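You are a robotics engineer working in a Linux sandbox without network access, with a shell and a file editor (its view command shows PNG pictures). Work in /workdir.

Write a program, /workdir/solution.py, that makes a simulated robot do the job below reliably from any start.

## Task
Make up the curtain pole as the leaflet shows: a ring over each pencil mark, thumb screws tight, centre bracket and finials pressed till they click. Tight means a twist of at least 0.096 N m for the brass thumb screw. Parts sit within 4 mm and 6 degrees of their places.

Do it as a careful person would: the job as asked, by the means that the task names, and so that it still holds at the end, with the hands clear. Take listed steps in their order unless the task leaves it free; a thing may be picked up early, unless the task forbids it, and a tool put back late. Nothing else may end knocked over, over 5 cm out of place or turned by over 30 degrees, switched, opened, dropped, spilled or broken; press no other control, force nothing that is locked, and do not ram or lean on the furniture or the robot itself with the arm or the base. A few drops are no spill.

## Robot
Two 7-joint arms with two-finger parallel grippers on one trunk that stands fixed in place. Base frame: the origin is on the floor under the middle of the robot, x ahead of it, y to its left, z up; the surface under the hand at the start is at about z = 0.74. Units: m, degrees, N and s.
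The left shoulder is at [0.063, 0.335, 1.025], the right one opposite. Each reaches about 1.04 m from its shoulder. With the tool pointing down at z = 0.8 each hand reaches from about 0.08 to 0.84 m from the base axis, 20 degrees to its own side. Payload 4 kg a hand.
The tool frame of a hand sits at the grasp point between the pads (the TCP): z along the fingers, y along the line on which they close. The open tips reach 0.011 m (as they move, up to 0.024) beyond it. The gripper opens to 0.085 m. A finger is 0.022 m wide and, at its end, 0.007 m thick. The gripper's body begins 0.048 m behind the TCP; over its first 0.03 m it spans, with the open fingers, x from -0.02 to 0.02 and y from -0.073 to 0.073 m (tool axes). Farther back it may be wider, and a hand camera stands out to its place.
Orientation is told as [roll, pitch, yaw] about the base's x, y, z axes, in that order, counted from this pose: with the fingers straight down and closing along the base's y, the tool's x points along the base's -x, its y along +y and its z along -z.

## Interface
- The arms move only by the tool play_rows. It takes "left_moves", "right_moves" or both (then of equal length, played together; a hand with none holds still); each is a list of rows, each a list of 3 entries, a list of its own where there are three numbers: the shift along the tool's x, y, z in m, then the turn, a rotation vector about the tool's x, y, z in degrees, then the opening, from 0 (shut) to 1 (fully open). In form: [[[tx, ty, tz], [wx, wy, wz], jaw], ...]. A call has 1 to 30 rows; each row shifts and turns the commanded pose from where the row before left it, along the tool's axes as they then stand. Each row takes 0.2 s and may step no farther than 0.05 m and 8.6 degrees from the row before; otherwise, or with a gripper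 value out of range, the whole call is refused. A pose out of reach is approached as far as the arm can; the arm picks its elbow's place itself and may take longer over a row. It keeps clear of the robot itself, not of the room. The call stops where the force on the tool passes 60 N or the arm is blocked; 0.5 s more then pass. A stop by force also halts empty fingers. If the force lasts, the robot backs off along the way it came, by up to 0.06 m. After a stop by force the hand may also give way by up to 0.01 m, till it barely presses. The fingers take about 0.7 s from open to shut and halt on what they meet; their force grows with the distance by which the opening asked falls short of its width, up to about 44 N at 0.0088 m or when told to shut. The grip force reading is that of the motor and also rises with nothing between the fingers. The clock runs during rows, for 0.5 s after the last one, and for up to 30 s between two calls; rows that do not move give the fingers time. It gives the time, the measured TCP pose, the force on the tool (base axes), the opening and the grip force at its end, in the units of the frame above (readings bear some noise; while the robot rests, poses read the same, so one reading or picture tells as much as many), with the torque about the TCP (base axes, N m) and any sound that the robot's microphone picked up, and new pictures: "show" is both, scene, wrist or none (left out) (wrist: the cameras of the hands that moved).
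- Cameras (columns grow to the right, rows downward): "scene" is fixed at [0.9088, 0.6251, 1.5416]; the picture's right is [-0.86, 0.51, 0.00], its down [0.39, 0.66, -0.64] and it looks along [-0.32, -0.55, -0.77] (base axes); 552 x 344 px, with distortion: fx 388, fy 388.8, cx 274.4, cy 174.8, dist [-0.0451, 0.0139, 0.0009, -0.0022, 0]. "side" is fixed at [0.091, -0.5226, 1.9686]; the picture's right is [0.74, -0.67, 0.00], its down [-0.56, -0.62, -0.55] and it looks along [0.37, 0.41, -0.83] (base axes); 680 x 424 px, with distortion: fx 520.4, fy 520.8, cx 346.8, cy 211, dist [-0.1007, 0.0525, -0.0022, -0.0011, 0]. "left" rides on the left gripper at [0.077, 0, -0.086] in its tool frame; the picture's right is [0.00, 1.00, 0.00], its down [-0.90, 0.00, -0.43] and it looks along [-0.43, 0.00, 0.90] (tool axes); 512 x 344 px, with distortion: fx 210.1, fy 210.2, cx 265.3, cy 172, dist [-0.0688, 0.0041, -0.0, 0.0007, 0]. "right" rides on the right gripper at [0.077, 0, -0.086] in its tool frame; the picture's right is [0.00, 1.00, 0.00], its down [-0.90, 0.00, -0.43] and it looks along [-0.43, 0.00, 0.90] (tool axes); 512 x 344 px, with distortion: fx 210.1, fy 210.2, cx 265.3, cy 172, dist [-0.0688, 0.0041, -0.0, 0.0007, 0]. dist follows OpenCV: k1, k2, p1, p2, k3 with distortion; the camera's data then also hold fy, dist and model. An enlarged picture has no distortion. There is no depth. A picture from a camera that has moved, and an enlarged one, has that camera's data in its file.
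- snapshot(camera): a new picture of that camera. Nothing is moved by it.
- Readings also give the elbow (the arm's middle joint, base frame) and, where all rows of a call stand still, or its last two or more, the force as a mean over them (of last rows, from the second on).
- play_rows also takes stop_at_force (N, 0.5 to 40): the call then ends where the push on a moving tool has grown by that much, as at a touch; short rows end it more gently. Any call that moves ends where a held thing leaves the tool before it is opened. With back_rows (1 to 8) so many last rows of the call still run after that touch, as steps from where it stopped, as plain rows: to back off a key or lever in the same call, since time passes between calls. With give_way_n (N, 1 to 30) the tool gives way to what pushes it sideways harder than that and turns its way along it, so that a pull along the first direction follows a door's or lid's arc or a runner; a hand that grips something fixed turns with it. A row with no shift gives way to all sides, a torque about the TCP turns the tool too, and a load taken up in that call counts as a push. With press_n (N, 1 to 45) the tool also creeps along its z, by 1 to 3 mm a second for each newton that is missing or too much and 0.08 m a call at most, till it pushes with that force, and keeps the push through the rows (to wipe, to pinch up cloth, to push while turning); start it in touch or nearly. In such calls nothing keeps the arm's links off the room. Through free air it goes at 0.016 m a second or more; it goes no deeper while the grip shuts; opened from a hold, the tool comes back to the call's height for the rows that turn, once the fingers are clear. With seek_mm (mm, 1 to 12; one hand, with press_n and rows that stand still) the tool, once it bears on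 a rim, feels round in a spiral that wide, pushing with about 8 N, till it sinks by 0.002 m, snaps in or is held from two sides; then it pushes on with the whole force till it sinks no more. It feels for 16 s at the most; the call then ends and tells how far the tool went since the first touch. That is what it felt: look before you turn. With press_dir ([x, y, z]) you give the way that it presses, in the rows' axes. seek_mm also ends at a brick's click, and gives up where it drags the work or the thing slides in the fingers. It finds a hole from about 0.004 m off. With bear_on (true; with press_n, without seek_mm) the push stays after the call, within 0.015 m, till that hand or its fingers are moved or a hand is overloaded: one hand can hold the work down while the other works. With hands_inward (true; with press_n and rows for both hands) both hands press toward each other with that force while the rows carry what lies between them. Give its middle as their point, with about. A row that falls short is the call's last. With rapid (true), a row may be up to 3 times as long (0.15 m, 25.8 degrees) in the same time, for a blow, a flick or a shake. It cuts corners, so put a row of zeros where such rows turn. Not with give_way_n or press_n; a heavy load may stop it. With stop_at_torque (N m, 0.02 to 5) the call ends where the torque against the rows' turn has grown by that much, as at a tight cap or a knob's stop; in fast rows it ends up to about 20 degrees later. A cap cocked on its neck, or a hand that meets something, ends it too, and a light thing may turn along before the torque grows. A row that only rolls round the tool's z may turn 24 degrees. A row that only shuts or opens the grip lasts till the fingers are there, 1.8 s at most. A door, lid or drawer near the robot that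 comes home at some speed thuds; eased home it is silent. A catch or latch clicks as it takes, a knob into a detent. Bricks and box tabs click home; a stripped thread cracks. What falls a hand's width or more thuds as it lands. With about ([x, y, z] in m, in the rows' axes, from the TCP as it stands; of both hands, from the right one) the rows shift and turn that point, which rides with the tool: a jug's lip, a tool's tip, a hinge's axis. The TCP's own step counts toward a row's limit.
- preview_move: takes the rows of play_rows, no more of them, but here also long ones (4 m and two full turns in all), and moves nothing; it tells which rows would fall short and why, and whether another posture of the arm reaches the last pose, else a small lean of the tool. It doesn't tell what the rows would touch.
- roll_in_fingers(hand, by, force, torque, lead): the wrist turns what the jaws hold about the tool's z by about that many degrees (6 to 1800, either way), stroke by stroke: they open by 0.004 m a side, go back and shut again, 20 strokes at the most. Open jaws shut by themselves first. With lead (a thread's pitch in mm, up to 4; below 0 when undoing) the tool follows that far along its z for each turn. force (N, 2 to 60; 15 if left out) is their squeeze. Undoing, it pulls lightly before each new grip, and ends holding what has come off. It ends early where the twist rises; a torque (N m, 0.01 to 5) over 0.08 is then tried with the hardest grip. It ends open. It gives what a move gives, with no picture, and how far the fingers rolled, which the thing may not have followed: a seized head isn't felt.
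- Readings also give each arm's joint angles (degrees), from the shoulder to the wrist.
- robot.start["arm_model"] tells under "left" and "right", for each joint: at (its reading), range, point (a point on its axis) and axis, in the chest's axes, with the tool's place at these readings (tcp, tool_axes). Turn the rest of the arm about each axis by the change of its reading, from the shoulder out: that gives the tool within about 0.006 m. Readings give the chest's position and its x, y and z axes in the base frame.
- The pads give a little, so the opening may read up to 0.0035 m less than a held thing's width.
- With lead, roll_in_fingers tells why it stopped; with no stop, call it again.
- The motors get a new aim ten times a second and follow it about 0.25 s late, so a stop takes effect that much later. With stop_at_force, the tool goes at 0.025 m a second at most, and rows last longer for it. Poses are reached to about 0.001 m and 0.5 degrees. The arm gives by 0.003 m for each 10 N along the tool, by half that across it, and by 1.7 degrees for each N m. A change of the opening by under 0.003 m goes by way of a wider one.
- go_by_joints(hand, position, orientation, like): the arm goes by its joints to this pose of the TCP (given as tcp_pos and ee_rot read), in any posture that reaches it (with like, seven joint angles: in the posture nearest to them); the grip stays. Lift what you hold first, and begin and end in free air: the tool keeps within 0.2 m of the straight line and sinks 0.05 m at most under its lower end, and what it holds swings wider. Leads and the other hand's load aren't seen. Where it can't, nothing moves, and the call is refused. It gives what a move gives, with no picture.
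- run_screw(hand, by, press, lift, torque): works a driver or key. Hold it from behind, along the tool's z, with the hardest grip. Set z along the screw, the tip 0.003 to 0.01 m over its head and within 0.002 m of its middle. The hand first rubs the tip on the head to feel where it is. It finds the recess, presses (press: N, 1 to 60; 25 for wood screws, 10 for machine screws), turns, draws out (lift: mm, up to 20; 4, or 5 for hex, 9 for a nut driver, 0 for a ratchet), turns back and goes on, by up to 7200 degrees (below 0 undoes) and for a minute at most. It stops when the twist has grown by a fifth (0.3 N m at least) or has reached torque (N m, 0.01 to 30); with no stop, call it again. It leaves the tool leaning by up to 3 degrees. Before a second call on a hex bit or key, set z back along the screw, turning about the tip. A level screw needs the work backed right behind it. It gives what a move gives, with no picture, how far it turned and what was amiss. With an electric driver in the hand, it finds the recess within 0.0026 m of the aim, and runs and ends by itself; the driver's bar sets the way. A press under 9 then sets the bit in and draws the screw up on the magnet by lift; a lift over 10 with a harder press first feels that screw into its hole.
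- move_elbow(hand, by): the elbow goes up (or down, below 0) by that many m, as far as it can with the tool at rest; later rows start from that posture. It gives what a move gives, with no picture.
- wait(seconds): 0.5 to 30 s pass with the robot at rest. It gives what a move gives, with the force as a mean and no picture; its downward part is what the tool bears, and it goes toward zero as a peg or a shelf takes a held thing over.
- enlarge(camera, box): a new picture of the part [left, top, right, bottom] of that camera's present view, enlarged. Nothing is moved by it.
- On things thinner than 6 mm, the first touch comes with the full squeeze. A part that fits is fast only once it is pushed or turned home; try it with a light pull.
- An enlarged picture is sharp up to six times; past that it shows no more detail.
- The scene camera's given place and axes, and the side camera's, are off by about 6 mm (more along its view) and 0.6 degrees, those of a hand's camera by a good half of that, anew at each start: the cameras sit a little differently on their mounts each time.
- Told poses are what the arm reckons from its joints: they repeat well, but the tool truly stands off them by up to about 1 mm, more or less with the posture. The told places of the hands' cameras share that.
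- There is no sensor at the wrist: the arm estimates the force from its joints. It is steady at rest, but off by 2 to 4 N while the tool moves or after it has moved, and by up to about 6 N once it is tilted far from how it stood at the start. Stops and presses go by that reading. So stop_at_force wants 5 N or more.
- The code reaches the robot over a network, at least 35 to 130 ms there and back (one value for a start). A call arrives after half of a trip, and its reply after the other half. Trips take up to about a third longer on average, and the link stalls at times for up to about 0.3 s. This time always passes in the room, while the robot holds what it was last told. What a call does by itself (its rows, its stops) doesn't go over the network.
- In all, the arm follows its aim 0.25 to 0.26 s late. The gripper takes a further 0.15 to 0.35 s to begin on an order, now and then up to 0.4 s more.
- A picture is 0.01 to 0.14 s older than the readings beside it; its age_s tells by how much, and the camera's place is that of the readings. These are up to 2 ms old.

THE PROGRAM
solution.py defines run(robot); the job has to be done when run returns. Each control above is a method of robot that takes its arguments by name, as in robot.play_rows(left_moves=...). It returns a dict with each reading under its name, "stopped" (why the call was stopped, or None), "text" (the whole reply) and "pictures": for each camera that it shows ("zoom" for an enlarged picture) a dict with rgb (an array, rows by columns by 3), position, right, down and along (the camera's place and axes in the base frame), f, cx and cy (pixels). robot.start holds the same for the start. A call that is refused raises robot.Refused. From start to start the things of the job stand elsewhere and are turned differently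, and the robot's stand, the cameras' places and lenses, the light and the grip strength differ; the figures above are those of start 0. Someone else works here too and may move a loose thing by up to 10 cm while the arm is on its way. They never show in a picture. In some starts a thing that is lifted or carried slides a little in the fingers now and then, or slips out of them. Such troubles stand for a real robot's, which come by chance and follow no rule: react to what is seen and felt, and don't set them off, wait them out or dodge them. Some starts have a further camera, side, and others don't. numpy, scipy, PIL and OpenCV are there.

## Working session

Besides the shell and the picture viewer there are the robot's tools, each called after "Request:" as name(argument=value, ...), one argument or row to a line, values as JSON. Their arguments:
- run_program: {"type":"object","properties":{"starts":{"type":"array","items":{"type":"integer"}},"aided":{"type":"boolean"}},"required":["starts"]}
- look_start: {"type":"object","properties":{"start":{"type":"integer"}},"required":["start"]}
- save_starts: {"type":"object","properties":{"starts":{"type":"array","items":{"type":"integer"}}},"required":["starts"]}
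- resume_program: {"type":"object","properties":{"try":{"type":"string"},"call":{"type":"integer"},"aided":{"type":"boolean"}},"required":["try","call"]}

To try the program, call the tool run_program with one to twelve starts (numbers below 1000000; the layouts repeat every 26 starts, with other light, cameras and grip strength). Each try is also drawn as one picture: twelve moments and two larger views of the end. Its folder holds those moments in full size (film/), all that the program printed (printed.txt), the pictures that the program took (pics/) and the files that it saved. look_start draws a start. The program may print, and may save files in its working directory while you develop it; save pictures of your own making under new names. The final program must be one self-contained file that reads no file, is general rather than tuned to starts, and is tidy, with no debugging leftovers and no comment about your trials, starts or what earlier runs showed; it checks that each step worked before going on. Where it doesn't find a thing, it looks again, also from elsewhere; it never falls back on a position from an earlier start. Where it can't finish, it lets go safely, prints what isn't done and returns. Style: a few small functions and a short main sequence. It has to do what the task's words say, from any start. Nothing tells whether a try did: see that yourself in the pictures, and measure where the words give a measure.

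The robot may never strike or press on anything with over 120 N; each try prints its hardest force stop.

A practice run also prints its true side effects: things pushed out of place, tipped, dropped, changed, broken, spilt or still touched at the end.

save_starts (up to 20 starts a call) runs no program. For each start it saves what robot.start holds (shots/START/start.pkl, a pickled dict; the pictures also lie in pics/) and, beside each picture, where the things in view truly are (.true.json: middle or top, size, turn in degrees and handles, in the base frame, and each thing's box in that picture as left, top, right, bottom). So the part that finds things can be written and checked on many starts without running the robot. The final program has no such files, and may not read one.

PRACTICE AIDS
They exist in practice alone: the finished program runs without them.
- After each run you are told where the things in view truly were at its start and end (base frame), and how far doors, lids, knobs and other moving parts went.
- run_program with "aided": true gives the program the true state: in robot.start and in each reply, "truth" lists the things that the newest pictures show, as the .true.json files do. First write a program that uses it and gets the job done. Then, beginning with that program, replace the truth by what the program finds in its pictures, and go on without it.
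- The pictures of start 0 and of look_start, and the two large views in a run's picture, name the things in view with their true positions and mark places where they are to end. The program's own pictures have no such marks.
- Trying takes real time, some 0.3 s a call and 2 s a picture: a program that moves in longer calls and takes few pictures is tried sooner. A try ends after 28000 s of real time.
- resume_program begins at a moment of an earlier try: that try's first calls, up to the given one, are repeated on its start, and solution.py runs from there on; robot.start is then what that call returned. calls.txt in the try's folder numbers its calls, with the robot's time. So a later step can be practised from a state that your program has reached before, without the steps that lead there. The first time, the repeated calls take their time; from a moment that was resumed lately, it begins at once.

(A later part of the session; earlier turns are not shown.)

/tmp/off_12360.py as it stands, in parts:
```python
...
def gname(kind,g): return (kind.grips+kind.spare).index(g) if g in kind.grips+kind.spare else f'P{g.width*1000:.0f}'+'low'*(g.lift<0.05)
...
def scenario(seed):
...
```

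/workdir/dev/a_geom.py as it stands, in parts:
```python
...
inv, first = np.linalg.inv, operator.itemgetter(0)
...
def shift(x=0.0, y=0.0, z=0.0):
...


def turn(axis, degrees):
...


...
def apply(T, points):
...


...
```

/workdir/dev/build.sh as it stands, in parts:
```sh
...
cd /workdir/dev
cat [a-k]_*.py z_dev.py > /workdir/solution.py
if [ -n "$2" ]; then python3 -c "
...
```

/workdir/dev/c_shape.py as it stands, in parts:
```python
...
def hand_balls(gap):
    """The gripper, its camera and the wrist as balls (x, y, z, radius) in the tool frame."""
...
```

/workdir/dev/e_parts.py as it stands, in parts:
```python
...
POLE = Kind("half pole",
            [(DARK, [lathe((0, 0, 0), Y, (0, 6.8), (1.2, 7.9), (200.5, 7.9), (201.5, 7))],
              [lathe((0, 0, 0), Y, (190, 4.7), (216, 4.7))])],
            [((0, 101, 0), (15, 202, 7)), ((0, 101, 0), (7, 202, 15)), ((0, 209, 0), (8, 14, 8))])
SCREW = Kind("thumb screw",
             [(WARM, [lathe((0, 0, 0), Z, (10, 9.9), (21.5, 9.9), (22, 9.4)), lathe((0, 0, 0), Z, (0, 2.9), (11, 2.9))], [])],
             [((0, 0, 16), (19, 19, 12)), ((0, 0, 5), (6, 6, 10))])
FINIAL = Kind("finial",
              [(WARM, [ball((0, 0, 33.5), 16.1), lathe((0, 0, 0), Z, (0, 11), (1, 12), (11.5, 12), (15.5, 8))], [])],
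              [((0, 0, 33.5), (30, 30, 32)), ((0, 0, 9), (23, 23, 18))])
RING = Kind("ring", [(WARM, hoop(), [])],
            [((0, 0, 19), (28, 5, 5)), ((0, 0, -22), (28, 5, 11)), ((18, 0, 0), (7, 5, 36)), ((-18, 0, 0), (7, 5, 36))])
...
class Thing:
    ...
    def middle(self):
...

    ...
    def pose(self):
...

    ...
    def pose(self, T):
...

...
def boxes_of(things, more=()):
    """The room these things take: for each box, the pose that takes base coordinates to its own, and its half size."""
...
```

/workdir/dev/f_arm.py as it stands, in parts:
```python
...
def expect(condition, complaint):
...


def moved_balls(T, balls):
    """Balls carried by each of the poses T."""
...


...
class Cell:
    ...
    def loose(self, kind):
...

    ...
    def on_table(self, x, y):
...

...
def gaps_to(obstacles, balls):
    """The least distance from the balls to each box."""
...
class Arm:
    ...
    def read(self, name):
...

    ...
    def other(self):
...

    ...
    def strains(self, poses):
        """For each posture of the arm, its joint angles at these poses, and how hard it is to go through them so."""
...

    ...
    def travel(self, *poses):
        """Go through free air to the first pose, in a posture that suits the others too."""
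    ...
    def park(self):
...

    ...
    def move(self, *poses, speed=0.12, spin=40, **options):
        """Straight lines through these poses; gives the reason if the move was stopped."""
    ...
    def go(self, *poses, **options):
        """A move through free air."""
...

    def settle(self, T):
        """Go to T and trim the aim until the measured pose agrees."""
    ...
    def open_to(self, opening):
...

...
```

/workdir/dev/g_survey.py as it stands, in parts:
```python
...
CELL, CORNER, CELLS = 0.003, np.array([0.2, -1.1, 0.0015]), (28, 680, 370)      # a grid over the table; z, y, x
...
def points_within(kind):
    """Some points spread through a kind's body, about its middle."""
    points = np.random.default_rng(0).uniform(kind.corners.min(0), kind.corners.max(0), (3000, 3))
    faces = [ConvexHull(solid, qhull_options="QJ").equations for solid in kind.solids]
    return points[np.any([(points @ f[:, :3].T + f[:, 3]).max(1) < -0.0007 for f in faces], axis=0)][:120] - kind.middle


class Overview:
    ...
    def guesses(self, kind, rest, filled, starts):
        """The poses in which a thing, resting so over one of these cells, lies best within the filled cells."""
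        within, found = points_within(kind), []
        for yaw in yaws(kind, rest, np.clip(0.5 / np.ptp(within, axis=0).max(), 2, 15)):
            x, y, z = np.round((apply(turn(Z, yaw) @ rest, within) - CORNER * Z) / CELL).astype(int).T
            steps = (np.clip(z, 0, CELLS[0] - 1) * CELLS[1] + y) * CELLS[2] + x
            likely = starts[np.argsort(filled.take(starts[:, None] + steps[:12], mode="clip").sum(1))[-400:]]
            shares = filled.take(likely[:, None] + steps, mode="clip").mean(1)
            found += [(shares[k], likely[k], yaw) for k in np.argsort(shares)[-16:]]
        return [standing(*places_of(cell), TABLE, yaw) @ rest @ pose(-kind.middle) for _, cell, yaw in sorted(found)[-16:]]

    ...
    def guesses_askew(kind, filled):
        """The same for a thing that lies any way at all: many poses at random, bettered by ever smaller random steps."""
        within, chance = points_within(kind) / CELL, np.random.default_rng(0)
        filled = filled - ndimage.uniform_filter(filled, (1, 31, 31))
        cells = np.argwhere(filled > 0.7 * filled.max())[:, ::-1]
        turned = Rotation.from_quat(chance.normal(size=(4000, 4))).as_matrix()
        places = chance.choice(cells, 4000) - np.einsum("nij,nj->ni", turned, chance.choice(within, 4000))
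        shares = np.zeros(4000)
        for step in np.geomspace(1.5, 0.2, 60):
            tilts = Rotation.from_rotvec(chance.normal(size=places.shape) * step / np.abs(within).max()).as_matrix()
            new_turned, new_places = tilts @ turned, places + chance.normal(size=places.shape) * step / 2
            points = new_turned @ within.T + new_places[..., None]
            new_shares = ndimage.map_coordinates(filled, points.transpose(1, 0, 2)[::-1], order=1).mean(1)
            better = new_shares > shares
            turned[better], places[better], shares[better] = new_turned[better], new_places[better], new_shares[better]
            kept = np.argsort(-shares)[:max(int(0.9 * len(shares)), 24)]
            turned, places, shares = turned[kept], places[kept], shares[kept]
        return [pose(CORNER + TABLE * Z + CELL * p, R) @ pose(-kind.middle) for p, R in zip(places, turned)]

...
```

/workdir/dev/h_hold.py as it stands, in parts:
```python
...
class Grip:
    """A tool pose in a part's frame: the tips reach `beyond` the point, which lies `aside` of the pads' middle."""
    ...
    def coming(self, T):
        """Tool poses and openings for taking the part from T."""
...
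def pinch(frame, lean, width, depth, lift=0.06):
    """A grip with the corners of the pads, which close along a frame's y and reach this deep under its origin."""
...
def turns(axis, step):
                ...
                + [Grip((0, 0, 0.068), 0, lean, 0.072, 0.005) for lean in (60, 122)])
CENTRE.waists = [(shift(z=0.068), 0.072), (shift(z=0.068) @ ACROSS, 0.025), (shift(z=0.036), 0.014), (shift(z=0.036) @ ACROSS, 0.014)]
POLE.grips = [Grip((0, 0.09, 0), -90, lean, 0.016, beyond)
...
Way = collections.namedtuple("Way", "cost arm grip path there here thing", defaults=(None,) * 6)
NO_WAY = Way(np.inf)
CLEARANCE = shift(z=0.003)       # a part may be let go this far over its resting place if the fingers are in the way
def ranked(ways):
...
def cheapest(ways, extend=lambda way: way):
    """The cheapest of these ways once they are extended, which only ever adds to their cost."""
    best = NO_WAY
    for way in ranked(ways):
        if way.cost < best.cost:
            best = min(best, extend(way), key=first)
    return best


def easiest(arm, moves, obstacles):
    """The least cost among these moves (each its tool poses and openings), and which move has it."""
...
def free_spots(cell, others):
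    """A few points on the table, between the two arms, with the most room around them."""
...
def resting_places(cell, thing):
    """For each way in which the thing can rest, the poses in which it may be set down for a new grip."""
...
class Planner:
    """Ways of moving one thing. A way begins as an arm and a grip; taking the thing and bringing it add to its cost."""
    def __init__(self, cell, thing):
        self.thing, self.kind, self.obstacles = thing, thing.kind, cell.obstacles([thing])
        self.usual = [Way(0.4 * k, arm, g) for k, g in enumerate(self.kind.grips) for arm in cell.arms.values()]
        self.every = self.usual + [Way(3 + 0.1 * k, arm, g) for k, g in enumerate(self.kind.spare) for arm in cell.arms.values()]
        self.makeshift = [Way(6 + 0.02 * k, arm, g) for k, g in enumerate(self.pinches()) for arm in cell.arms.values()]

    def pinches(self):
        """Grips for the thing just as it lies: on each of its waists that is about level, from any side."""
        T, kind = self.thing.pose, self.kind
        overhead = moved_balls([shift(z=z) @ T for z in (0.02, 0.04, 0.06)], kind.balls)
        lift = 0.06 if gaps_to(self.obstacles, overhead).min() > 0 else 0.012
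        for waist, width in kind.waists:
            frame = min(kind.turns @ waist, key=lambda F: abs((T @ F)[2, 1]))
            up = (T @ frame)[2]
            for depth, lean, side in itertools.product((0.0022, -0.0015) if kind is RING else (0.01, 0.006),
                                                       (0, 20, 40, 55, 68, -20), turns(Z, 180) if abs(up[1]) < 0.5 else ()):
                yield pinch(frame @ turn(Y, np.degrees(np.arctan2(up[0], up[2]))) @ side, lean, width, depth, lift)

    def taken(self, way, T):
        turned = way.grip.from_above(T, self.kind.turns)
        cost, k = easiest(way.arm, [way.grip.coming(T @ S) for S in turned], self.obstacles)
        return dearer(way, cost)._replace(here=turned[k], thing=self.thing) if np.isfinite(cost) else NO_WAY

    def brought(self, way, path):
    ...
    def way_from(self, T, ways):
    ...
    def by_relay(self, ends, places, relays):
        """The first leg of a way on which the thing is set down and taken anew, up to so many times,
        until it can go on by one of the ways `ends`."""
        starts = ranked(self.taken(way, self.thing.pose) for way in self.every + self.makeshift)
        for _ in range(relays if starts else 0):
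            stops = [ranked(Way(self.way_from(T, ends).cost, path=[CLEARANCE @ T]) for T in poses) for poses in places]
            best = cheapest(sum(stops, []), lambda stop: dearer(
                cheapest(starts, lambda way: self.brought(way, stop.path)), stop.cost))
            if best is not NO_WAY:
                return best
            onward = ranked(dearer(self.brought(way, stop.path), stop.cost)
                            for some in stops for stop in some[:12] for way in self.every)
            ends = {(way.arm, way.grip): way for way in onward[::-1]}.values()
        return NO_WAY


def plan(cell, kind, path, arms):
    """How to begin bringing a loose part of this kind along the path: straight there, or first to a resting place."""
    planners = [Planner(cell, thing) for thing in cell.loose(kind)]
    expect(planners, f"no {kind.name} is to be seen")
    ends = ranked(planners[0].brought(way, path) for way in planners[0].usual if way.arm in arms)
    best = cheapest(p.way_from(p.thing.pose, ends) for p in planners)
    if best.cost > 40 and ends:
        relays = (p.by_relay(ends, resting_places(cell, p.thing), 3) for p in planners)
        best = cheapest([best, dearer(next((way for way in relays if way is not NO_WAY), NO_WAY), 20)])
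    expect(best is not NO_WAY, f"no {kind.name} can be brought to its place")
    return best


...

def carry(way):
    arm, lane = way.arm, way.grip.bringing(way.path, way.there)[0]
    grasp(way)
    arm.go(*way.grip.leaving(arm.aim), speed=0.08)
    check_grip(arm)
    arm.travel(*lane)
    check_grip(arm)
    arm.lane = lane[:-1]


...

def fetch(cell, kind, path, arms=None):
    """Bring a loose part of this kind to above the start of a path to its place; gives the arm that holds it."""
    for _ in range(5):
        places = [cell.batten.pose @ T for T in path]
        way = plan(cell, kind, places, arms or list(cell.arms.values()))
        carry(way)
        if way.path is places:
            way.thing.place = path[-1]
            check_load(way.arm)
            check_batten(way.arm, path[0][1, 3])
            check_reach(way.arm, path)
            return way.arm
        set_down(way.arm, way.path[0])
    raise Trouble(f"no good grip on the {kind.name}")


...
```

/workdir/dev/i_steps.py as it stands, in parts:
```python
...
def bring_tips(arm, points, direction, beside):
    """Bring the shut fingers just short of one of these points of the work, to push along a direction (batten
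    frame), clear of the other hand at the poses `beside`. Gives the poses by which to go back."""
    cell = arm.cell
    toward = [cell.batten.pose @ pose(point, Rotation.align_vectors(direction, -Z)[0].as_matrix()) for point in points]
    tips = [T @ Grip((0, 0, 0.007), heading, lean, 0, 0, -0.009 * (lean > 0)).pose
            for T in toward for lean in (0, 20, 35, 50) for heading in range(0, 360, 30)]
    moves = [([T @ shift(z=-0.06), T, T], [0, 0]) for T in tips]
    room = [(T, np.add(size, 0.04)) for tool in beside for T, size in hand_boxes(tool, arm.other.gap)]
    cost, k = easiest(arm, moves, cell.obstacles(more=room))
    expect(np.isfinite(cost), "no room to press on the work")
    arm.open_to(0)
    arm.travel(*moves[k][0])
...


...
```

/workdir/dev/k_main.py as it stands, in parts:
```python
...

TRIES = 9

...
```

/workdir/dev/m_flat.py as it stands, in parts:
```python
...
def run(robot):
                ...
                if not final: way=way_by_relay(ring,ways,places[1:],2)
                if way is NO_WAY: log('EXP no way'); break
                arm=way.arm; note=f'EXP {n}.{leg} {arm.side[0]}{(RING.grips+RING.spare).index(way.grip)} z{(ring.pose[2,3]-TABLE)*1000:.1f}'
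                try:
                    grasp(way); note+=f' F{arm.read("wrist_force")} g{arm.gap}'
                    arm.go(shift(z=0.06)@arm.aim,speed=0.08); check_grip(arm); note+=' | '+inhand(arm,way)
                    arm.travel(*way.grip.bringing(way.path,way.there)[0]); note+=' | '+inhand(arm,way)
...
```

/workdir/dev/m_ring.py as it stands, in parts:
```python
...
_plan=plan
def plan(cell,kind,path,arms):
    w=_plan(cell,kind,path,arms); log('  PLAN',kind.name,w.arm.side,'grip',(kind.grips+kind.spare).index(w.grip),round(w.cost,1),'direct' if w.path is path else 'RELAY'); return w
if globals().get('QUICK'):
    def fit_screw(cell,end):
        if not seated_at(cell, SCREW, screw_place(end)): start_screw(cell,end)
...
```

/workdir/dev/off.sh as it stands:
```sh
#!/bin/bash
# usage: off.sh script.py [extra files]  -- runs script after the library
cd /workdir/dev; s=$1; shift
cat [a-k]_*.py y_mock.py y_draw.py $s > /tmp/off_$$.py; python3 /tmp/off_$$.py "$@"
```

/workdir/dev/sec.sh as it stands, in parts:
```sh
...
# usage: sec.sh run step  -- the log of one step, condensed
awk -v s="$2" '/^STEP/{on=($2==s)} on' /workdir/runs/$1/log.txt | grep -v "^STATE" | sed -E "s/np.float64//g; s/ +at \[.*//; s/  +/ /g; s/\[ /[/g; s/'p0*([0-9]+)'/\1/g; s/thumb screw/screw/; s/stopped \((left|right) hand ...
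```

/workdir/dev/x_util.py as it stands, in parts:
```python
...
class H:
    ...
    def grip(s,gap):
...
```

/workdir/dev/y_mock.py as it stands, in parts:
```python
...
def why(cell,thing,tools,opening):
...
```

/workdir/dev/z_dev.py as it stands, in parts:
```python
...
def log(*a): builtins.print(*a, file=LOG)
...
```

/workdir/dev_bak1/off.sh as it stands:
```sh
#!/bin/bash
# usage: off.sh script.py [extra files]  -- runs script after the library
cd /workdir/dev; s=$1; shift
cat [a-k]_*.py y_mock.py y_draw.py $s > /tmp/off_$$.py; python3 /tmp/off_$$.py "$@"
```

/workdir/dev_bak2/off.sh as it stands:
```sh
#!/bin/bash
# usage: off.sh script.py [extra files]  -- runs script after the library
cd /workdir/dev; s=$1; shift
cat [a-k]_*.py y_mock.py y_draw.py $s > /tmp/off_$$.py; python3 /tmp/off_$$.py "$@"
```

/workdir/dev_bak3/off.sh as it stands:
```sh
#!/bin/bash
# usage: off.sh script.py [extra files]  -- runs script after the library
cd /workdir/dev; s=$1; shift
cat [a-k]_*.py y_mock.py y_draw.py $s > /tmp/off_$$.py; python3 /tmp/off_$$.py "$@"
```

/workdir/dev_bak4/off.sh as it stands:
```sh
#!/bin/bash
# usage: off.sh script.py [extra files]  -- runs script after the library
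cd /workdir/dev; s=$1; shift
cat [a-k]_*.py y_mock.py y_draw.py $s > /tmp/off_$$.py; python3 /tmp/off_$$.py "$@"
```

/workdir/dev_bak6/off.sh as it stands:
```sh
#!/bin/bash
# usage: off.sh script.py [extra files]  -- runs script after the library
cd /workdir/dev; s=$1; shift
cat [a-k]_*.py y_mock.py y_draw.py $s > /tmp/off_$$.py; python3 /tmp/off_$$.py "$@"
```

```bash
cd /workdir/dev; python3 - <<'E'
s=open('h_hold.py').read()
s=s.replace("""    expect(best is not NO_WAY, f"no {kind.name} can be brought to its place")
    return best
""","""    return best
""")
s=s.replace('''def fetch(cell, kind, path, arms=None):''','''def tip_poses(T, leans):
    """Tool poses with the shut finger tips on a frame's origin, coming down its z."""
    return [T @ Grip((0, 0, 0), heading, lean, 0, 0, -0.009 * (lean > 0)).pose for lean in leans for heading in range(0, 360, 30)]


def ways_out(cell, thing, obstacles):
    """Shifts by which a lying part can slide or roll without meeting anything; the one that frees it most comes first."""
    balls, found = moved_balls(thing.pose, thing.kind.balls), []
    least = np.minimum(gaps_to(obstacles, balls), 0.002) - 0.001
    for step in turns(Z, 30)[:, :3, 0] * (0.024 if thing.kind in (POLE, SCREW, FINIAL) else 0.05):
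        swept = moved_balls([pose(share * step) for share in (0.3, 0.6, 1)], balls)
        if (gaps_to(obstacles, swept) > least).all() and cell.on_table(*(thing.middle + 2 * step)[:2]):
            gaps = gaps_to(obstacles, moved_balls([pose(step), pose(step + 0.03 * Z)], balls))
            found.append((np.exp(-gaps / 0.025).sum() + 10 * abs(thing.middle[0] + step[0] - 0.64), pose(step)))
    return [step for _, step in sorted(found, key=first)]


def drag_out(cell, thing):
    """Draw a lying part that no grip can take a little way into the open, with the shut finger tips on its top."""
    obstacles, heights = cell.obstacles([thing]), apply(thing.pose, np.vstack(thing.kind.solids))[:, 2]
    tips = tip_poses(shift(*thing.middle[:2], heights.max() + 0.002), (0, 20, 35, 50, 65))
    for step in ways_out(cell, thing, obstacles) if np.ptp(heights) < 0.045 else []:
        moves = [([T @ shift(z=-0.06), T, step @ T, step @ T @ shift(z=-0.06)], [0, 0, 0]) for T in tips]
        (cost, k), arm = min(((easiest(arm, moves, obstacles), arm) for arm in cell.arms.values()), key=first)
        if np.isfinite(cost):
            arm.other.park()
            arm.open_to(0)
            arm.travel(*moves[k][0])
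            arm.settle(shift(z=0.003) @ tips[k])
            arm.move(shift(z=-0.016) @ arm.aim, speed=0.01, stop_at_force=5)
            arm.move(shift(z=-0.0015) @ arm.aim, shift(z=-0.0015) @ step @ arm.aim, speed=0.02, stop_at_force=15)
            return arm.go(step @ tips[k], moves[k][0][-1], speed=0.05)
    return None


def fetch(cell, kind, path, arms=None):''')
s=s.replace("""        carry(way)
        if way.path is places:""","""        if way is NO_WAY:
            drag_out(cell, cell.loose(kind)[0])
            break
        carry(way)
        if way.path is places:""")
open('h_hold.py','w').write(s)
s=open('i_steps.py').read()
s=s.replace("""    tips = [T @ Grip((0, 0, 0.007), heading, lean, 0, 0, -0.009 * (lean > 0)).pose
            for T in toward for lean in (0, 20, 35, 50) for heading in range(0, 360, 30)]
""","""    tips = [tip for T in toward for tip in tip_poses(T @ shift(z=0.007), (0, 20, 35, 50))]
""")
open('i_steps.py','w').write(s)
s=open('k_main.py').read().replace("TRIES = 9","TRIES = 10"); open('k_main.py','w').write(s)
s=open('z_dev.py').read()
s=s.replace("w=_plan(cell,kind,path,arms); log(","w=_plan(cell,kind,path,arms)\n    if w is NO_WAY: log('  PLAN none'); return w\n    log(")
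open('z_dev.py','w').write(s)
for f in ('y_seq.txt','y_head.txt'):
    s=open(f).read()
    s=s.replace("t0=time.time(); w=_plan(cell,kind,path,arms); OUT","t0=time.time(); w=_plan(cell,kind,path,arms)\n    if w is NO_WAY: OUT.append('none'); return w\n    OUT"); open(f,'w').write(s)
s=open('y_mc_body.txt').read()
s=s.replace("""    try:
        for a in c.arms.values(): a.park()
        STEPS[k][1](c,*STEPS[k][2]); ok=True
    except Trouble as e: ok=False; OUT.append(f'FAIL {str(e)[:30]} '+diag(c,t,k))
""","""    for tries in range(5):
        try:
            for a in c.arms.values(): a.park()
            del DRAG[:]; STEPS[k][1](c,*STEPS[k][2]); ok=True; break
        except Trouble as e:
            ok=False
            if not DRAG: OUT.append(f'FAIL {str(e)[:30]} '+diag(c,t,k)); break
            t.pose=pose(DRAG[0]*(0.5 if t.kind in (POLE,SCREW,FINIAL) else 0.8))@t.pose
            if t.middle[2]>0.76 and abs(apply(inv(c.batten.pose),t.middle)[0])>0.0375 and t.kind is RING: t.pose=shift(z=0.7425-t.middle[2])@t.pose
            OUT.append(f'DRAG{np.round(DRAG[0][:2]*1000)}')
""")
s=s.replace("def diag(","""DRAG=[]
_mv=Arm.move
def _m(self,*p,**k):
    if k.get('stop_at_force')==15 and k.get('speed')==0.02: DRAG.append(p[1][:3,3]-p[0][:3,3])
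    return _mv(self,*p,**k)
Arm.move=_m
def diag(""")
s=s.replace("if not ok or os.environ.get('V')","if not ok or 'DRAG' in info or os.environ.get('V')")
open('y_mc_body.txt','w').write(s)
E
cat y_head.txt y_mc_body.txt > y_mc.txt; time OMP_NUM_THREADS=1 timeout 570 ./off.sh y_mc.txt 200 700 2>&1 | cut -c1-290 | sed -E 's/z\[[^]]*\] y\[[^]]*\]//; s/left [0-9.]+ right [0-9.]+//'
```

```text
207 2s L1 k4 thumb screw at [0.72  0.015 0.75 ]  near batten 7mm  bx [-0.05  0.18] | none DRAG[-21.  12.] thR4:9
233 2s L1 k2 half pole at [ 0.713 -0.094  0.748]  near batten 9mm  bx [-0.06  0.08] | none DRAG[ 0. 24.] none DRAG[ 0. 24.] none DRAG[ 0. 24.] none DRAG[ 0. 24.] none DRAG[ 0. 24.]
238 4s L18 k10 ring at [ 0.82  -0.002  0.767]  near batten 0mm  bx [-0.02  0.12] | none DRAG[-50.   0.] riRP42low:42>[0.72 0.2 ] [down rin rP42low] riLP42:31>[0.6  0.19] [down rin lP42] riR4:2
250 3s L10 k4 thumb screw at [0.64  0.321 0.751]  near ring rack 21mm  bx [-0.16  0.46] | none DRAG[ 0. 24.] thL5:36>[0.72 0.07] [down thu l5] thR4:7
252 1s L22 k10 ring at [ 0.888 -0.124  0.767]  near batten 0mm  bx [ 0.03 -0.07] | none FAIL no good grip on the ring starts L0 R0 places [6, 60]
253 2s L13 k4 thumb screw at [0.753 0.362 0.751]  near ring rack 45mm  bx [-0.14  0.46] | none DRAG[ 0. 24.] thL5:33>[0.65 0.01] [down thu l5] thR4:7
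265 2s L19 k4 thumb screw at [0.824 0.028 0.776]  near batten 0mm  bx [0.03 0.11] | none FAIL no good grip on the thumb scre starts L0 R0 places [0, 5, 60, 5]
273 4s L4 k2 half pole at [ 0.741 -0.024  0.748]  near batten 9mm  bx [-0.06 -0.07] | none DRAG[-12. -21.] none DRAG[-12. -21.] haLP16:34>[0.71 0.15] [down hal lP16] haR1:1 <24 20>
282 1s L20 k10 ring at [ 0.809 -0.071  0.767]  near batten 0mm  bx [ 0.02 -0.06] | none FAIL no good grip on the ring starts L0 R0 places [6, 60]
279 23s L13 k0 centre bracket at [ 0.728 -0.498  0.753]  near finial 26mm  bx [-0.15 -0.4 ] | none DRAG[-25. -43.] none DRAG[-43. -25.] none DRAG[-25. -43.] none DRAG[  0. -50.] none DRAG[ 0. 50.]
299 5s L20 k10 ring at [ 0.791 -0.148  0.767]  near batten 0mm  bx [ 0.01 -0.14] | none DRAG[-50.   0.] none DRAG[-50.   0.] riL41:44>[ 0.68 -0.1 ] [down rin l41] riLP42:30>[0.59 0.18] [down rin lP42] riR4:2
306 2s L20 k0 centre bracket at [ 0.876 -0.412  0.753]  near finial 97mm  bx [ 0.14 -0.38] | none DRAG[-25. -43.] ceRP14:32>[ 0.68 -0.04] [down cen rP14] ceL6:4
319 3s L23 k4 thumb screw at [0.752 0.093 0.751]  near pole cradle 19mm  bx [-0.09  0.14] | none DRAG[ 0. 24.] thL5:32>[ 0.61 -0.09] [down thu l5] thR4:7
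329 5s L18 k4 thumb screw at [ 0.771 -0.097  0.75 ]  near batten 1mm  bx [-0.05  0.02] | none DRAG[-21.  12.] thRP22:36>[0.53 0.09] [down thu rP22] thR4:6
340 2s L0 k12 end bracket at [0.889 0.103 0.754]  near batten 28mm  bx [0.11 0.02] | none DRAG[ 0. 50.] none DRAG[  0. -50.] none DRAG[ 0. 50.] none DRAG[  0. -50.] none DRAG[ 0. 50.]
364 1s L13 k0 centre bracket at [ 0.776 -0.497  0.753]  near end bracket 50mm  bx [-0.11 -0.4 ] | none DRAG[-25. -43.] ceRP72:33>[0.64 0.02] [down cen rP72] ceR1:0
390 1s L15 k10 ring at [ 0.833 -0.186  0.767]  near batten 0mm  bx [ 0.03 -0.1 ] | none FAIL no good grip on the ring starts L0 R0 places [6, 60]
408 2s L10 k10 ring at [ 0.795 -0.115  0.742]  near batten 1mm  bx [-0.06  0.  ] | none DRAG[-25. -43.] riRP42:33>[0.61 0.24] [down rin rP42] riR3:3
421 2s L4 k2 half pole at [0.69  0.049 0.748]  near pole cradle 0mm  bx [-0.1  0. ] | none DRAG[  0. -24.] haLP16:35>[0.71 0.15] [down hal lP16] haR1:1 <24 20>
441 5s L15 k4 thumb screw at [0.852 0.009 0.774]  near batten 1mm  bx [0.01 0.09] | none DRAG[-21.  12.] none DRAG[-21.  12.] thLP20low:33>[0.64 0.08] [down thu lP20low] thR0:0
450 1s L0 k10 ring at [0.768 0.23  0.767]  near batten 0mm  bx [-0.02  0.14] | none FAIL no good grip on the ring starts L0 R0 places [6, 60]
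458 1s L8 k10 ring at [ 0.833 -0.119  0.767]  near batten 0mm  bx [ 0.02 -0.13] | none FAIL no good grip on the ring starts L0 R0 places [6, 60]
476 2s L20 k0 centre bracket at [ 0.916 -0.326  0.753]  near finial 1000mm  bx [ 0.17 -0.29] | none DRAG[-50.   0.] ceRP14low:33>[ 0.68 -0.04] [down cen rP14low] ceL6:4
503 3s L8 k10 ring at [0.799 0.145 0.767]  near batten 0mm  bx [-0.01  0.13] | none DRAG[-50.   0.] none DRAG[-50.   0.] riLP42:31>[0.59 0.24] [down rin lP42] riR4:2
509 1s L24 k10 ring at [0.863 0.116 0.767]  near batten 0mm  bx [0.02 0.12] | none FAIL no good grip on the ring starts L0 R0 places [6, 24]
563 2s L7 k2 half pole at [ 0.733 -0.012  0.748]  near batten 15mm  bx [-0.06 -0.02] | none DRAG[-21. -12.] haRP16:31>[0.64 0.06] [down hal rP16] haR1:1 <24 20>
592 2s L10 k2 half pole at [ 0.865 -0.02   0.772]  near batten 1mm  bx [0.02 0.09] | none FAIL no good grip on the half pole starts L0 R0 places [4, 10]
591 4s L0 k4 thumb screw at [0.736 0.256 0.75 ]  near batten 0mm  bx [-0.05  0.17] | none DRAG[-24.   0.] thLP20:37>[0.53 0.13] [down thu lP20] thR4:7
596 1s L19 k10 ring at [ 0.814 -0.157  0.767]  near batten 0mm  bx [ 0.03 -0.07] | none FAIL no good grip on the ring starts L0 R0 places [6, 60]
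602 6s L7 k4 thumb screw at [0.78  0.109 0.774]  near batten 1mm  bx [-0.02  0.1 ] | none DRAG[-24.   0.] none DRAG[-21. -12.] thLP20:28>[0.62 0.1 ] [down thu lP20] thR0:0
624 6s L8 k0 centre bracket at [ 0.622 -0.189  0.781]  near end bracket 7mm  bx [-0.19 -0.2 ] | none FAIL no good grip on the centre bra starts L0 R52 places [0, 30, 60, 30]
654 2s L9 k4 thumb screw at [0.856 0.004 0.774]  near batten 1mm  bx [0.03 0.1 ] | noroute:worker/trial/park none FAIL no good grip on the thumb scre starts L0 R0 places [0, 5, 60, 5]
672 1s L22 k10 ring at [0.875 0.02  0.767]  near batten 0mm  bx [0.02 0.08] | none FAIL no good grip on the ring starts L0 R0 places [6, 60]
680 1s L24 k0 centre bracket at [ 0.814 -0.469  0.753]  near finial 42mm  bx [-0.12 -0.45] | none DRAG[  0. -50.] none DRAG[  0. -50.] none DRAG[-25. -43.] none DRAG[-43. -25.] none DRAG[-50.   0.]
699 1s L24 k10 ring at [ 0.89  -0.112  0.767]  near batten 0mm  bx [ 0.01 -0.11] | none FAIL no good grip on the ring starts L0 R0 places [6, 24]
[(('centre bracket', False), 3), (('centre bracket', True), 36), (('end bracket', False), 1), (('end bracket', True), 67), (('finial', True), 64), (('half pole', False), 2), (('half pole', True), 57), (('ring', False), 9), (('ring', True), 191), (('thumb screw', False), 2), (('thumb screw'
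time [ 1.2041  3.7789 23.1954]
real	6m45.902s
user	13m17.060s
sys	0m2.690s
```

```bash
cd /workdir/dev; python3 - <<'E'
s=open('y_mc.txt').read()
open('/tmp/d.txt','w').write(s[:s.index("if __name__")]+'''
for seed in (279,680,624,364):
    c,n,k,t=scenario(seed); p=Planner(c,t); path=[c.batten.pose@shift(z=0.046),c.batten.pose@shift(z=0.024)]
    ends=ranked(p.brought(w,path) for w in p.usual); st=ranked(p.taken(w,t.pose) for w in p.every+p.makeshift); pl=resting_places(c,t)
    print(seed,n,t.middle,t.pose[:3,2],'ends',[(w.arm.side[0],gname(t.kind,w.grip),round(w.cost)) for w in ends],'starts',len(st),[(w.arm.side[0],gname(t.kind,w.grip),round(w.cost)) for w in st][:8])
    print('  places',[len(x) for x in pl],[sum(np.isfinite(p.way_from(T,ends).cost) for T in x) for x in pl],[sum(np.isfinite(cheapest(st,lambda w:p.brought(w,[CLEARANCE@T])).cost) for T in x) for x in pl],np.round(free_spots(c,boxes_of([o for o in c.things if o is not t])),2).tolist())
    if not st:
        for w in p.makeshift[1:24:2]:
            tools=w.grip.coming(t.pose)[0]; print('    ',w.grip.width,tools[1][:3,2],why(c,t,tools,w.grip.wide)[:2],round(w.arm.strains(tools)[1].min(),1))
''')
E
OMP_NUM_THREADS=1 ./off.sh /tmp/d.txt | sed 's/np.float64//g; s/np.int64//g' | cut -c1-260
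```

```text
279 13 [ 0.7281 -0.4979  0.7527] [0.9995 0.0313 0.    ] ends [('r', 1, 0), ('r', 3, 1), ('l', 4, 2), ('r', 4, 2), ('r', 0, 2), ('l', 6, 2), ('r', 6, 2), ('l', 3, 6)] starts 19 [('r', 7, 5), ('r', 'P72', 7), ('r', 'P72', 7), ('r', 'P14', 7), ('r', 'P14', 7), ('
  places [0, 22, 35, 22] [0, (21), (5), (0)] [0, (0), (7), (7)] [[0.64, 0.02], [0.62, -0.2], [0.78, 0.14], [0.78, -0.02], [0.78, 0.24]]
680 24 [ 0.8145 -0.4692  0.7527] [0.1296 0.9916 0.    ] ends [('r', 1, 0), ('l', 1, 1), ('l', 3, 1), ('r', 3, 1), ('l', 4, 2), ('r', 4, 2), ('r', 0, 2), ('l', 6, 2), ('r', 6, 3)] starts 0 []
  places [0, 18, 36, 18] [0, (18), (10), (0)] [0, (0), (0), (0)] [[0.56, -0.2], [0.64, -0.3], [0.72, 0.18], [0.56, -0.02], [0.74, -0.24]]
     0.072 [ 0. -0. -1.] [('table', (8.0)), ('finial', (15.0))] inf
     0.072 [-0.  0. -1.] [('table', (8.0)), ('finial', (15.0))] inf
     0.072 [ 0.0443  0.3391 -0.9397] [('table', (7.9)), ('end bracket', (23.1))] inf
     0.072 [-0.0443 -0.3391 -0.9397] [('finial', (5.6)), ('table', (7.9))] inf
     0.072 [ 0.0833  0.6374 -0.766 ] [('table', (7.1)), ('end bracket', (20.8))] inf
     0.072 [-0.0833 -0.6374 -0.766 ] [('finial', (-5.6)), ('table', (7.1))] inf
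     0.072 [ 0.1061  0.8122 -0.5736] [('table', (6.2)), ('end bracket', (20.8))] inf
     0.072 [-0.1061 -0.8122 -0.5736] [('finial', (-10.9)), ('table', (6.2))] inf
     0.072 [ 0.1201  0.9194 -0.3746] [('table', (5.3)), ('end bracket', (20.8))] inf
     0.072 [-0.1201 -0.9194 -0.3746] [('finial', (-13.8)), ('finial', (2.3))] inf
     0.072 [-0.0443 -0.3391 -0.9397] [('finial', (5.6)), ('table', (7.9))] inf
     0.072 [ 0.0443  0.3391 -0.9397] [('table', (7.9)), ('end bracket', (23.1))] inf
624 8 [ 0.6216 -0.1888  0.781 ] [-0.  0. -1.] ends [('r', 0, 0), ('l', 0, 0), ('r', 1, 0), ('l', 1, 0), ('r', 3, 1), ('l', 3, 1), ('r', 4, 2), ('l', 4, 2), ('r', 6, 3), ('l', 6, 3)] starts 52 [('r', 'P72', 7), ('r', 'P72', 7), ('r', 'P14', 7), ('r', 'P14', 7),
  places [0, 30, 60, 30] [0, (30), (17), (0)] [0, (0), (0), (28)] [[0.7, -0.16], [0.7, 0.14], [0.6, -0.26], [0.7, 0.24], [0.6, -0.36]]
364 13 [ 0.7758 -0.4969  0.7527] [0.1627 0.9867 0.    ] ends [('r', 1, 0), ('r', 3, 1), ('l', 4, 2), ('r', 4, 2), ('r', 0, 2), ('l', 6, 2), ('r', 6, 2), ('l', 3, 6)] starts 0 []
  places [0, 22, 35, 22] [0, (21), (5), (0)] [0, (0), (0), (0)] [[0.64, 0.02], [0.62, -0.2], [0.78, 0.14], [0.78, -0.02], [0.78, 0.24]]
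     0.072 [ 0. -0. -1.] [('table', (8.0)), ('end bracket', (20.1))] inf
     0.072 [-0.  0. -1.] [('table', (8.0)), ('finial', (23.3))] inf
     0.072 [ 0.0556  0.3375 -0.9397] [('table', (7.9)), ('finial', (25.0))] inf
     0.072 [-0.0556 -0.3375 -0.9397] [('table', (7.9)), ('end bracket', (19.1))] inf
     0.072 [ 0.1045  0.6342 -0.766 ] [('table', (7.1)), ('finial', (31.6))] inf
     0.072 [-0.1045 -0.6342 -0.766 ] [('end bracket', (-3.4)), ('table', (7.1))] inf
     0.072 [ 0.1332  0.8082 -0.5736] [('table', (6.2)), ('finial', (37.6))] inf
     0.072 [-0.1332 -0.8082 -0.5736] [('end bracket', (-13.4)), ('end bracket', (-5.1))] inf
     0.072 [ 0.1508  0.9148 -0.3746] [('table', (5.3)), ('right', (30.2))] inf
     0.072 [-0.1508 -0.9148 -0.3746] [('end bracket', (-14.1)), ('end bracket', (-11.7))] inf
     0.072 [-0.0556 -0.3375 -0.9397] [('table', (7.9)), ('end bracket', (13.6))] inf
     0.072 [ 0.0556  0.3375 -0.9397] [('table', (7.9)), ('finial', (25.0))] inf
```

```bash
cd /workdir/dev; python3 - <<'E'
s=open('h_hold.py').read()
s=s.replace("CENTRE.waists =","CENTRE.spare = [Grip((0, 0, 0.068), 0, lean, 0.072, 0.004) for lean in (90, -90, -60, -125)]\nCENTRE.waists =")
old=s[s.index("    def pinches(self):"):s.index("    def taken(self")]
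new='''    def pinches(self):
        """Grips for the thing just as it lies: on each of its waists that is about level, from any side
        from which the fingers stay off the rest of it."""
        T, kind, body = self.thing.pose, self.kind, points_within(self.kind) + self.kind.middle
        overhead = moved_balls([shift(z=z) @ T for z in (0.02, 0.04, 0.06)], kind.balls)
        lift = 0.06 if gaps_to(self.obstacles, overhead).min() > 0 else 0.012
        frames = [(min(kind.turns @ waist, key=lambda F: abs((T @ F)[2, 1])), width) for waist, width in kind.waists]
        for (frame, width), depth, lean, side in itertools.product(
                frames, (0.0022, -0.0015) if kind is RING else (0.01, 0.006), (0, 20, 40, 55, 68, -20), turns(Z, 180)):
            up = (T @ frame)[2]
            grip = pinch(frame @ turn(Y, np.degrees(np.arctan2(up[0], up[2]))) @ side, lean, width, depth, lift)
            hand = moved_balls(grip.pose, hand_balls(width))
            if abs(up[1]) < 0.5 and (cdist(hand[:, :3], body).min(1) > hand[:, 3] - 0.0005).all():
                yield grip

'''
s=s.replace(old,new)
s=s.replace("""        self.makeshift = [Way(6 + 0.02 * k, arm, g) for k, g in enumerate(self.pinches()) for arm in cell.arms.values()]
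""","")
s=s.replace("""        self.thing, self.kind, self.obstacles = thing, thing.kind, cell.obstacles([thing])
        self.usual = [Way(0.4 * k, arm, g) for k, g in enumerate(self.kind.grips) for arm in cell.arms.values()]
        self.every = self.usual + [Way(3 + 0.1 * k, arm, g) for k, g in enumerate(self.kind.spare) for arm in cell.arms.values()]
""","""        self.cell, self.thing, self.kind, self.obstacles = cell, thing, thing.kind, cell.obstacles([thing])
        self.usual = self.rated(self.kind.grips, 0, 0.4)
        self.every = self.usual + self.rated(self.kind.spare, 3, 0.1)

    def rated(self, grips, least, rise):
        return [Way(least + rise * k, arm, grip) for k, grip in enumerate(grips) for arm in self.cell.arms.values()]
""")
s=s.replace("self.every + self.makeshift)","self.every + self.rated(self.pinches(), 6, 0.02))")
open('h_hold.py','w').write(s)
s=open('g_survey.py').read()
s=s.replace('''    """Some points spread through a kind's body, about its middle."""''','''    """Points spread at random through a kind's body, about its middle."""''').replace("axis=0)][:120] - kind.middle","axis=0)] - kind.middle")
s=s.replace("within, found = points_within(kind), []","within, found = points_within(kind)[:120], []").replace("points_within(kind) / CELL","points_within(kind)[:120] / CELL")
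open('g_survey.py','w').write(s)
s=open('y_mc_body.txt').read().replace("p.every+p.makeshift","p.every+p.rated(p.pinches(),6,0.02)"); open('y_mc_body.txt','w').write(s)
E
cat y_head.txt y_mc_body.txt > y_mc.txt; cat m_drop.py;  OMP_NUM_THREADS=1 timeout 570 ./off.sh y_mc.txt 279,680,624,364,306,476,340,233,273,421,250,253,319 2>&1 | cut -c1-290 | sed -E 's/z\[[^]]*\] y\[[^]]*\]//; s/left [0-9.]+ right [0-9.]+//'
```

```text
def alltruth(cell):
    tt=[]
    for cam in ('scene','side'):
        if cam in cell.robot.start['pictures']:
            for t in cell.call('snapshot',camera=cam).get('truth') or []:
                if not any(o['name']==t['name'] and o['centre']==t['centre'] for o in tt): tt.append(t)
    return tt
@guarded
def run(robot):
    cell=Cell(robot); get_ready(cell); save_state(cell,'1')
    rng=np.random.default_rng(int(abs(cell.batten.pose[1,3])*1e6))
    before=alltruth(cell)
    for n,kind in enumerate([RING,FINIAL,POLE,RING,END,SCREW,RING,CENTRE,FINIAL,POLE,RING]):
        try:
            ways=[Way(0.4*rank,arm,grip,None,UPRIGHT) for arm in cell.arms.values() for rank,grip in enumerate(kind.grips)]
            things=cell.loose(kind); way=way_from(t:=things[rng.integers(len(things))],t.pose,ways)
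            arm=way.arm; grasp(way)
            arm.go(shift(z=0.06)@arm.aim,speed=0.08)
            if not holds(arm): log('REAL SLIP')
            arm.go(pose(np.r_[rng.normal(size=2)*0.006*(n%2),rng.uniform(0.002,0.02)])@arm.aim)
            arm.open_to(arm.grip.width+0.004); cell.things.remove(t); cell.call('wait',seconds=3); arm.park()
            now=alltruth(cell)
            log('DROP',kind.name,'from',np.round(t.middle*0+apply(way.thing.pose,kind.middle),3),[(x['name'].split()[-1],x['centre'],x['yaw'],x['tilt']) for x in now if not any(o['name']==x['name'] and np.allclose(o['centre'],x['centre'],atol=0.002) for o in before)],
                'GONE',[(x['name'].split()[-1],x['centre']) for x in before if not any(o['name']==x['name'] and np.allclose(o['centre'],x['centre'],atol=0.002) for o in now)])
            before=now
        except Exception as e:
            log('ERR',kind.name,repr(e))
            for a in cell.arms.values():
                if a.load: cell.things.remove(a.load)
                back_off(a)
    overview_pictures(cell); save_state(cell,'end')
    pickle.dump(alltruth(cell),open('truth_end.pkl','wb'))
680 2s L24 k0 centre bracket at [ 0.814 -0.469  0.753]  near finial 42mm  bx [-0.12 -0.45] | none DRAG[  0. -50.] none DRAG[  0. -50.] none DRAG[-25. -43.] none DRAG[-43. -25.] none DRAG[-50.   0.]
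364 1s L13 k0 centre bracket at [ 0.776 -0.497  0.753]  near end bracket 50mm  bx [-0.11 -0.4 ] | none DRAG[-25. -43.] ceRP72:33>[0.64 0.02] [down cen rP72] ceR1:0
306 2s L20 k0 centre bracket at [ 0.876 -0.412  0.753]  near finial 97mm  bx [ 0.14 -0.38] | none DRAG[-25. -43.] ceRP14:32>[ 0.68 -0.04] [down cen rP14] ceL6:4
476 2s L20 k0 centre bracket at [ 0.916 -0.326  0.753]  near finial 1000mm  bx [ 0.17 -0.29] | none DRAG[-50.   0.] ceRP14low:35>[ 0.68 -0.04] [down cen rP14low] ceL6:4
340 2s L0 k12 end bracket at [0.889 0.103 0.754]  near batten 28mm  bx [0.11 0.02] | none DRAG[ 0. 50.] none DRAG[  0. -50.] none DRAG[ 0. 50.] none DRAG[  0. -50.] none DRAG[ 0. 50.]
233 3s L1 k2 half pole at [ 0.713 -0.094  0.748]  near batten 9mm  bx [-0.06  0.08] | none DRAG[ 0. 24.] none DRAG[ 0. 24.] none DRAG[ 0. 24.] none DRAG[ 0. 24.] none DRAG[ 0. 24.]
273 5s L4 k2 half pole at [ 0.741 -0.024  0.748]  near batten 9mm  bx [-0.06 -0.07] | none DRAG[-12. -21.] none DRAG[-12. -21.] haLP16:34>[0.71 0.15] [down hal lP16] haR1:1 <24 20>
421 3s L4 k2 half pole at [0.69  0.049 0.748]  near pole cradle 0mm  bx [-0.1  0. ] | none DRAG[  0. -24.] haLP16:35>[0.71 0.15] [down hal lP16] haR1:1 <24 20>
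250 3s L10 k4 thumb screw at [0.64  0.321 0.751]  near ring rack 21mm  bx [-0.16  0.46] | none DRAG[ 0. 24.] thL5:36>[0.72 0.07] [down thu l5] thR4:7
253 3s L13 k4 thumb screw at [0.753 0.362 0.751]  near ring rack 45mm  bx [-0.14  0.46] | none DRAG[ 0. 24.] thL5:33>[0.65 0.01] [down thu l5] thR4:7
279 32s L13 k0 centre bracket at [ 0.728 -0.498  0.753]  near finial 26mm  bx [-0.15 -0.4 ] | none DRAG[-25. -43.] none DRAG[-43. -25.] none DRAG[-25. -43.] none DRAG[  0. -50.] none DRAG[ 0. 50.]
319 3s L23 k4 thumb screw at [0.752 0.093 0.751]  near pole cradle 19mm  bx [-0.09  0.14] | none DRAG[ 0. 24.] thL5:32>[ 0.61 -0.09] [down thu l5] thR4:7
[(('centre bracket', False), 2), (('centre bracket', True), 4), (('end bracket', False), 1), (('half pole', False), 1), (('half pole', True), 2), (('thumb screw', True), 3)]
time [ 2.6073  5.1351 32.4994]
```

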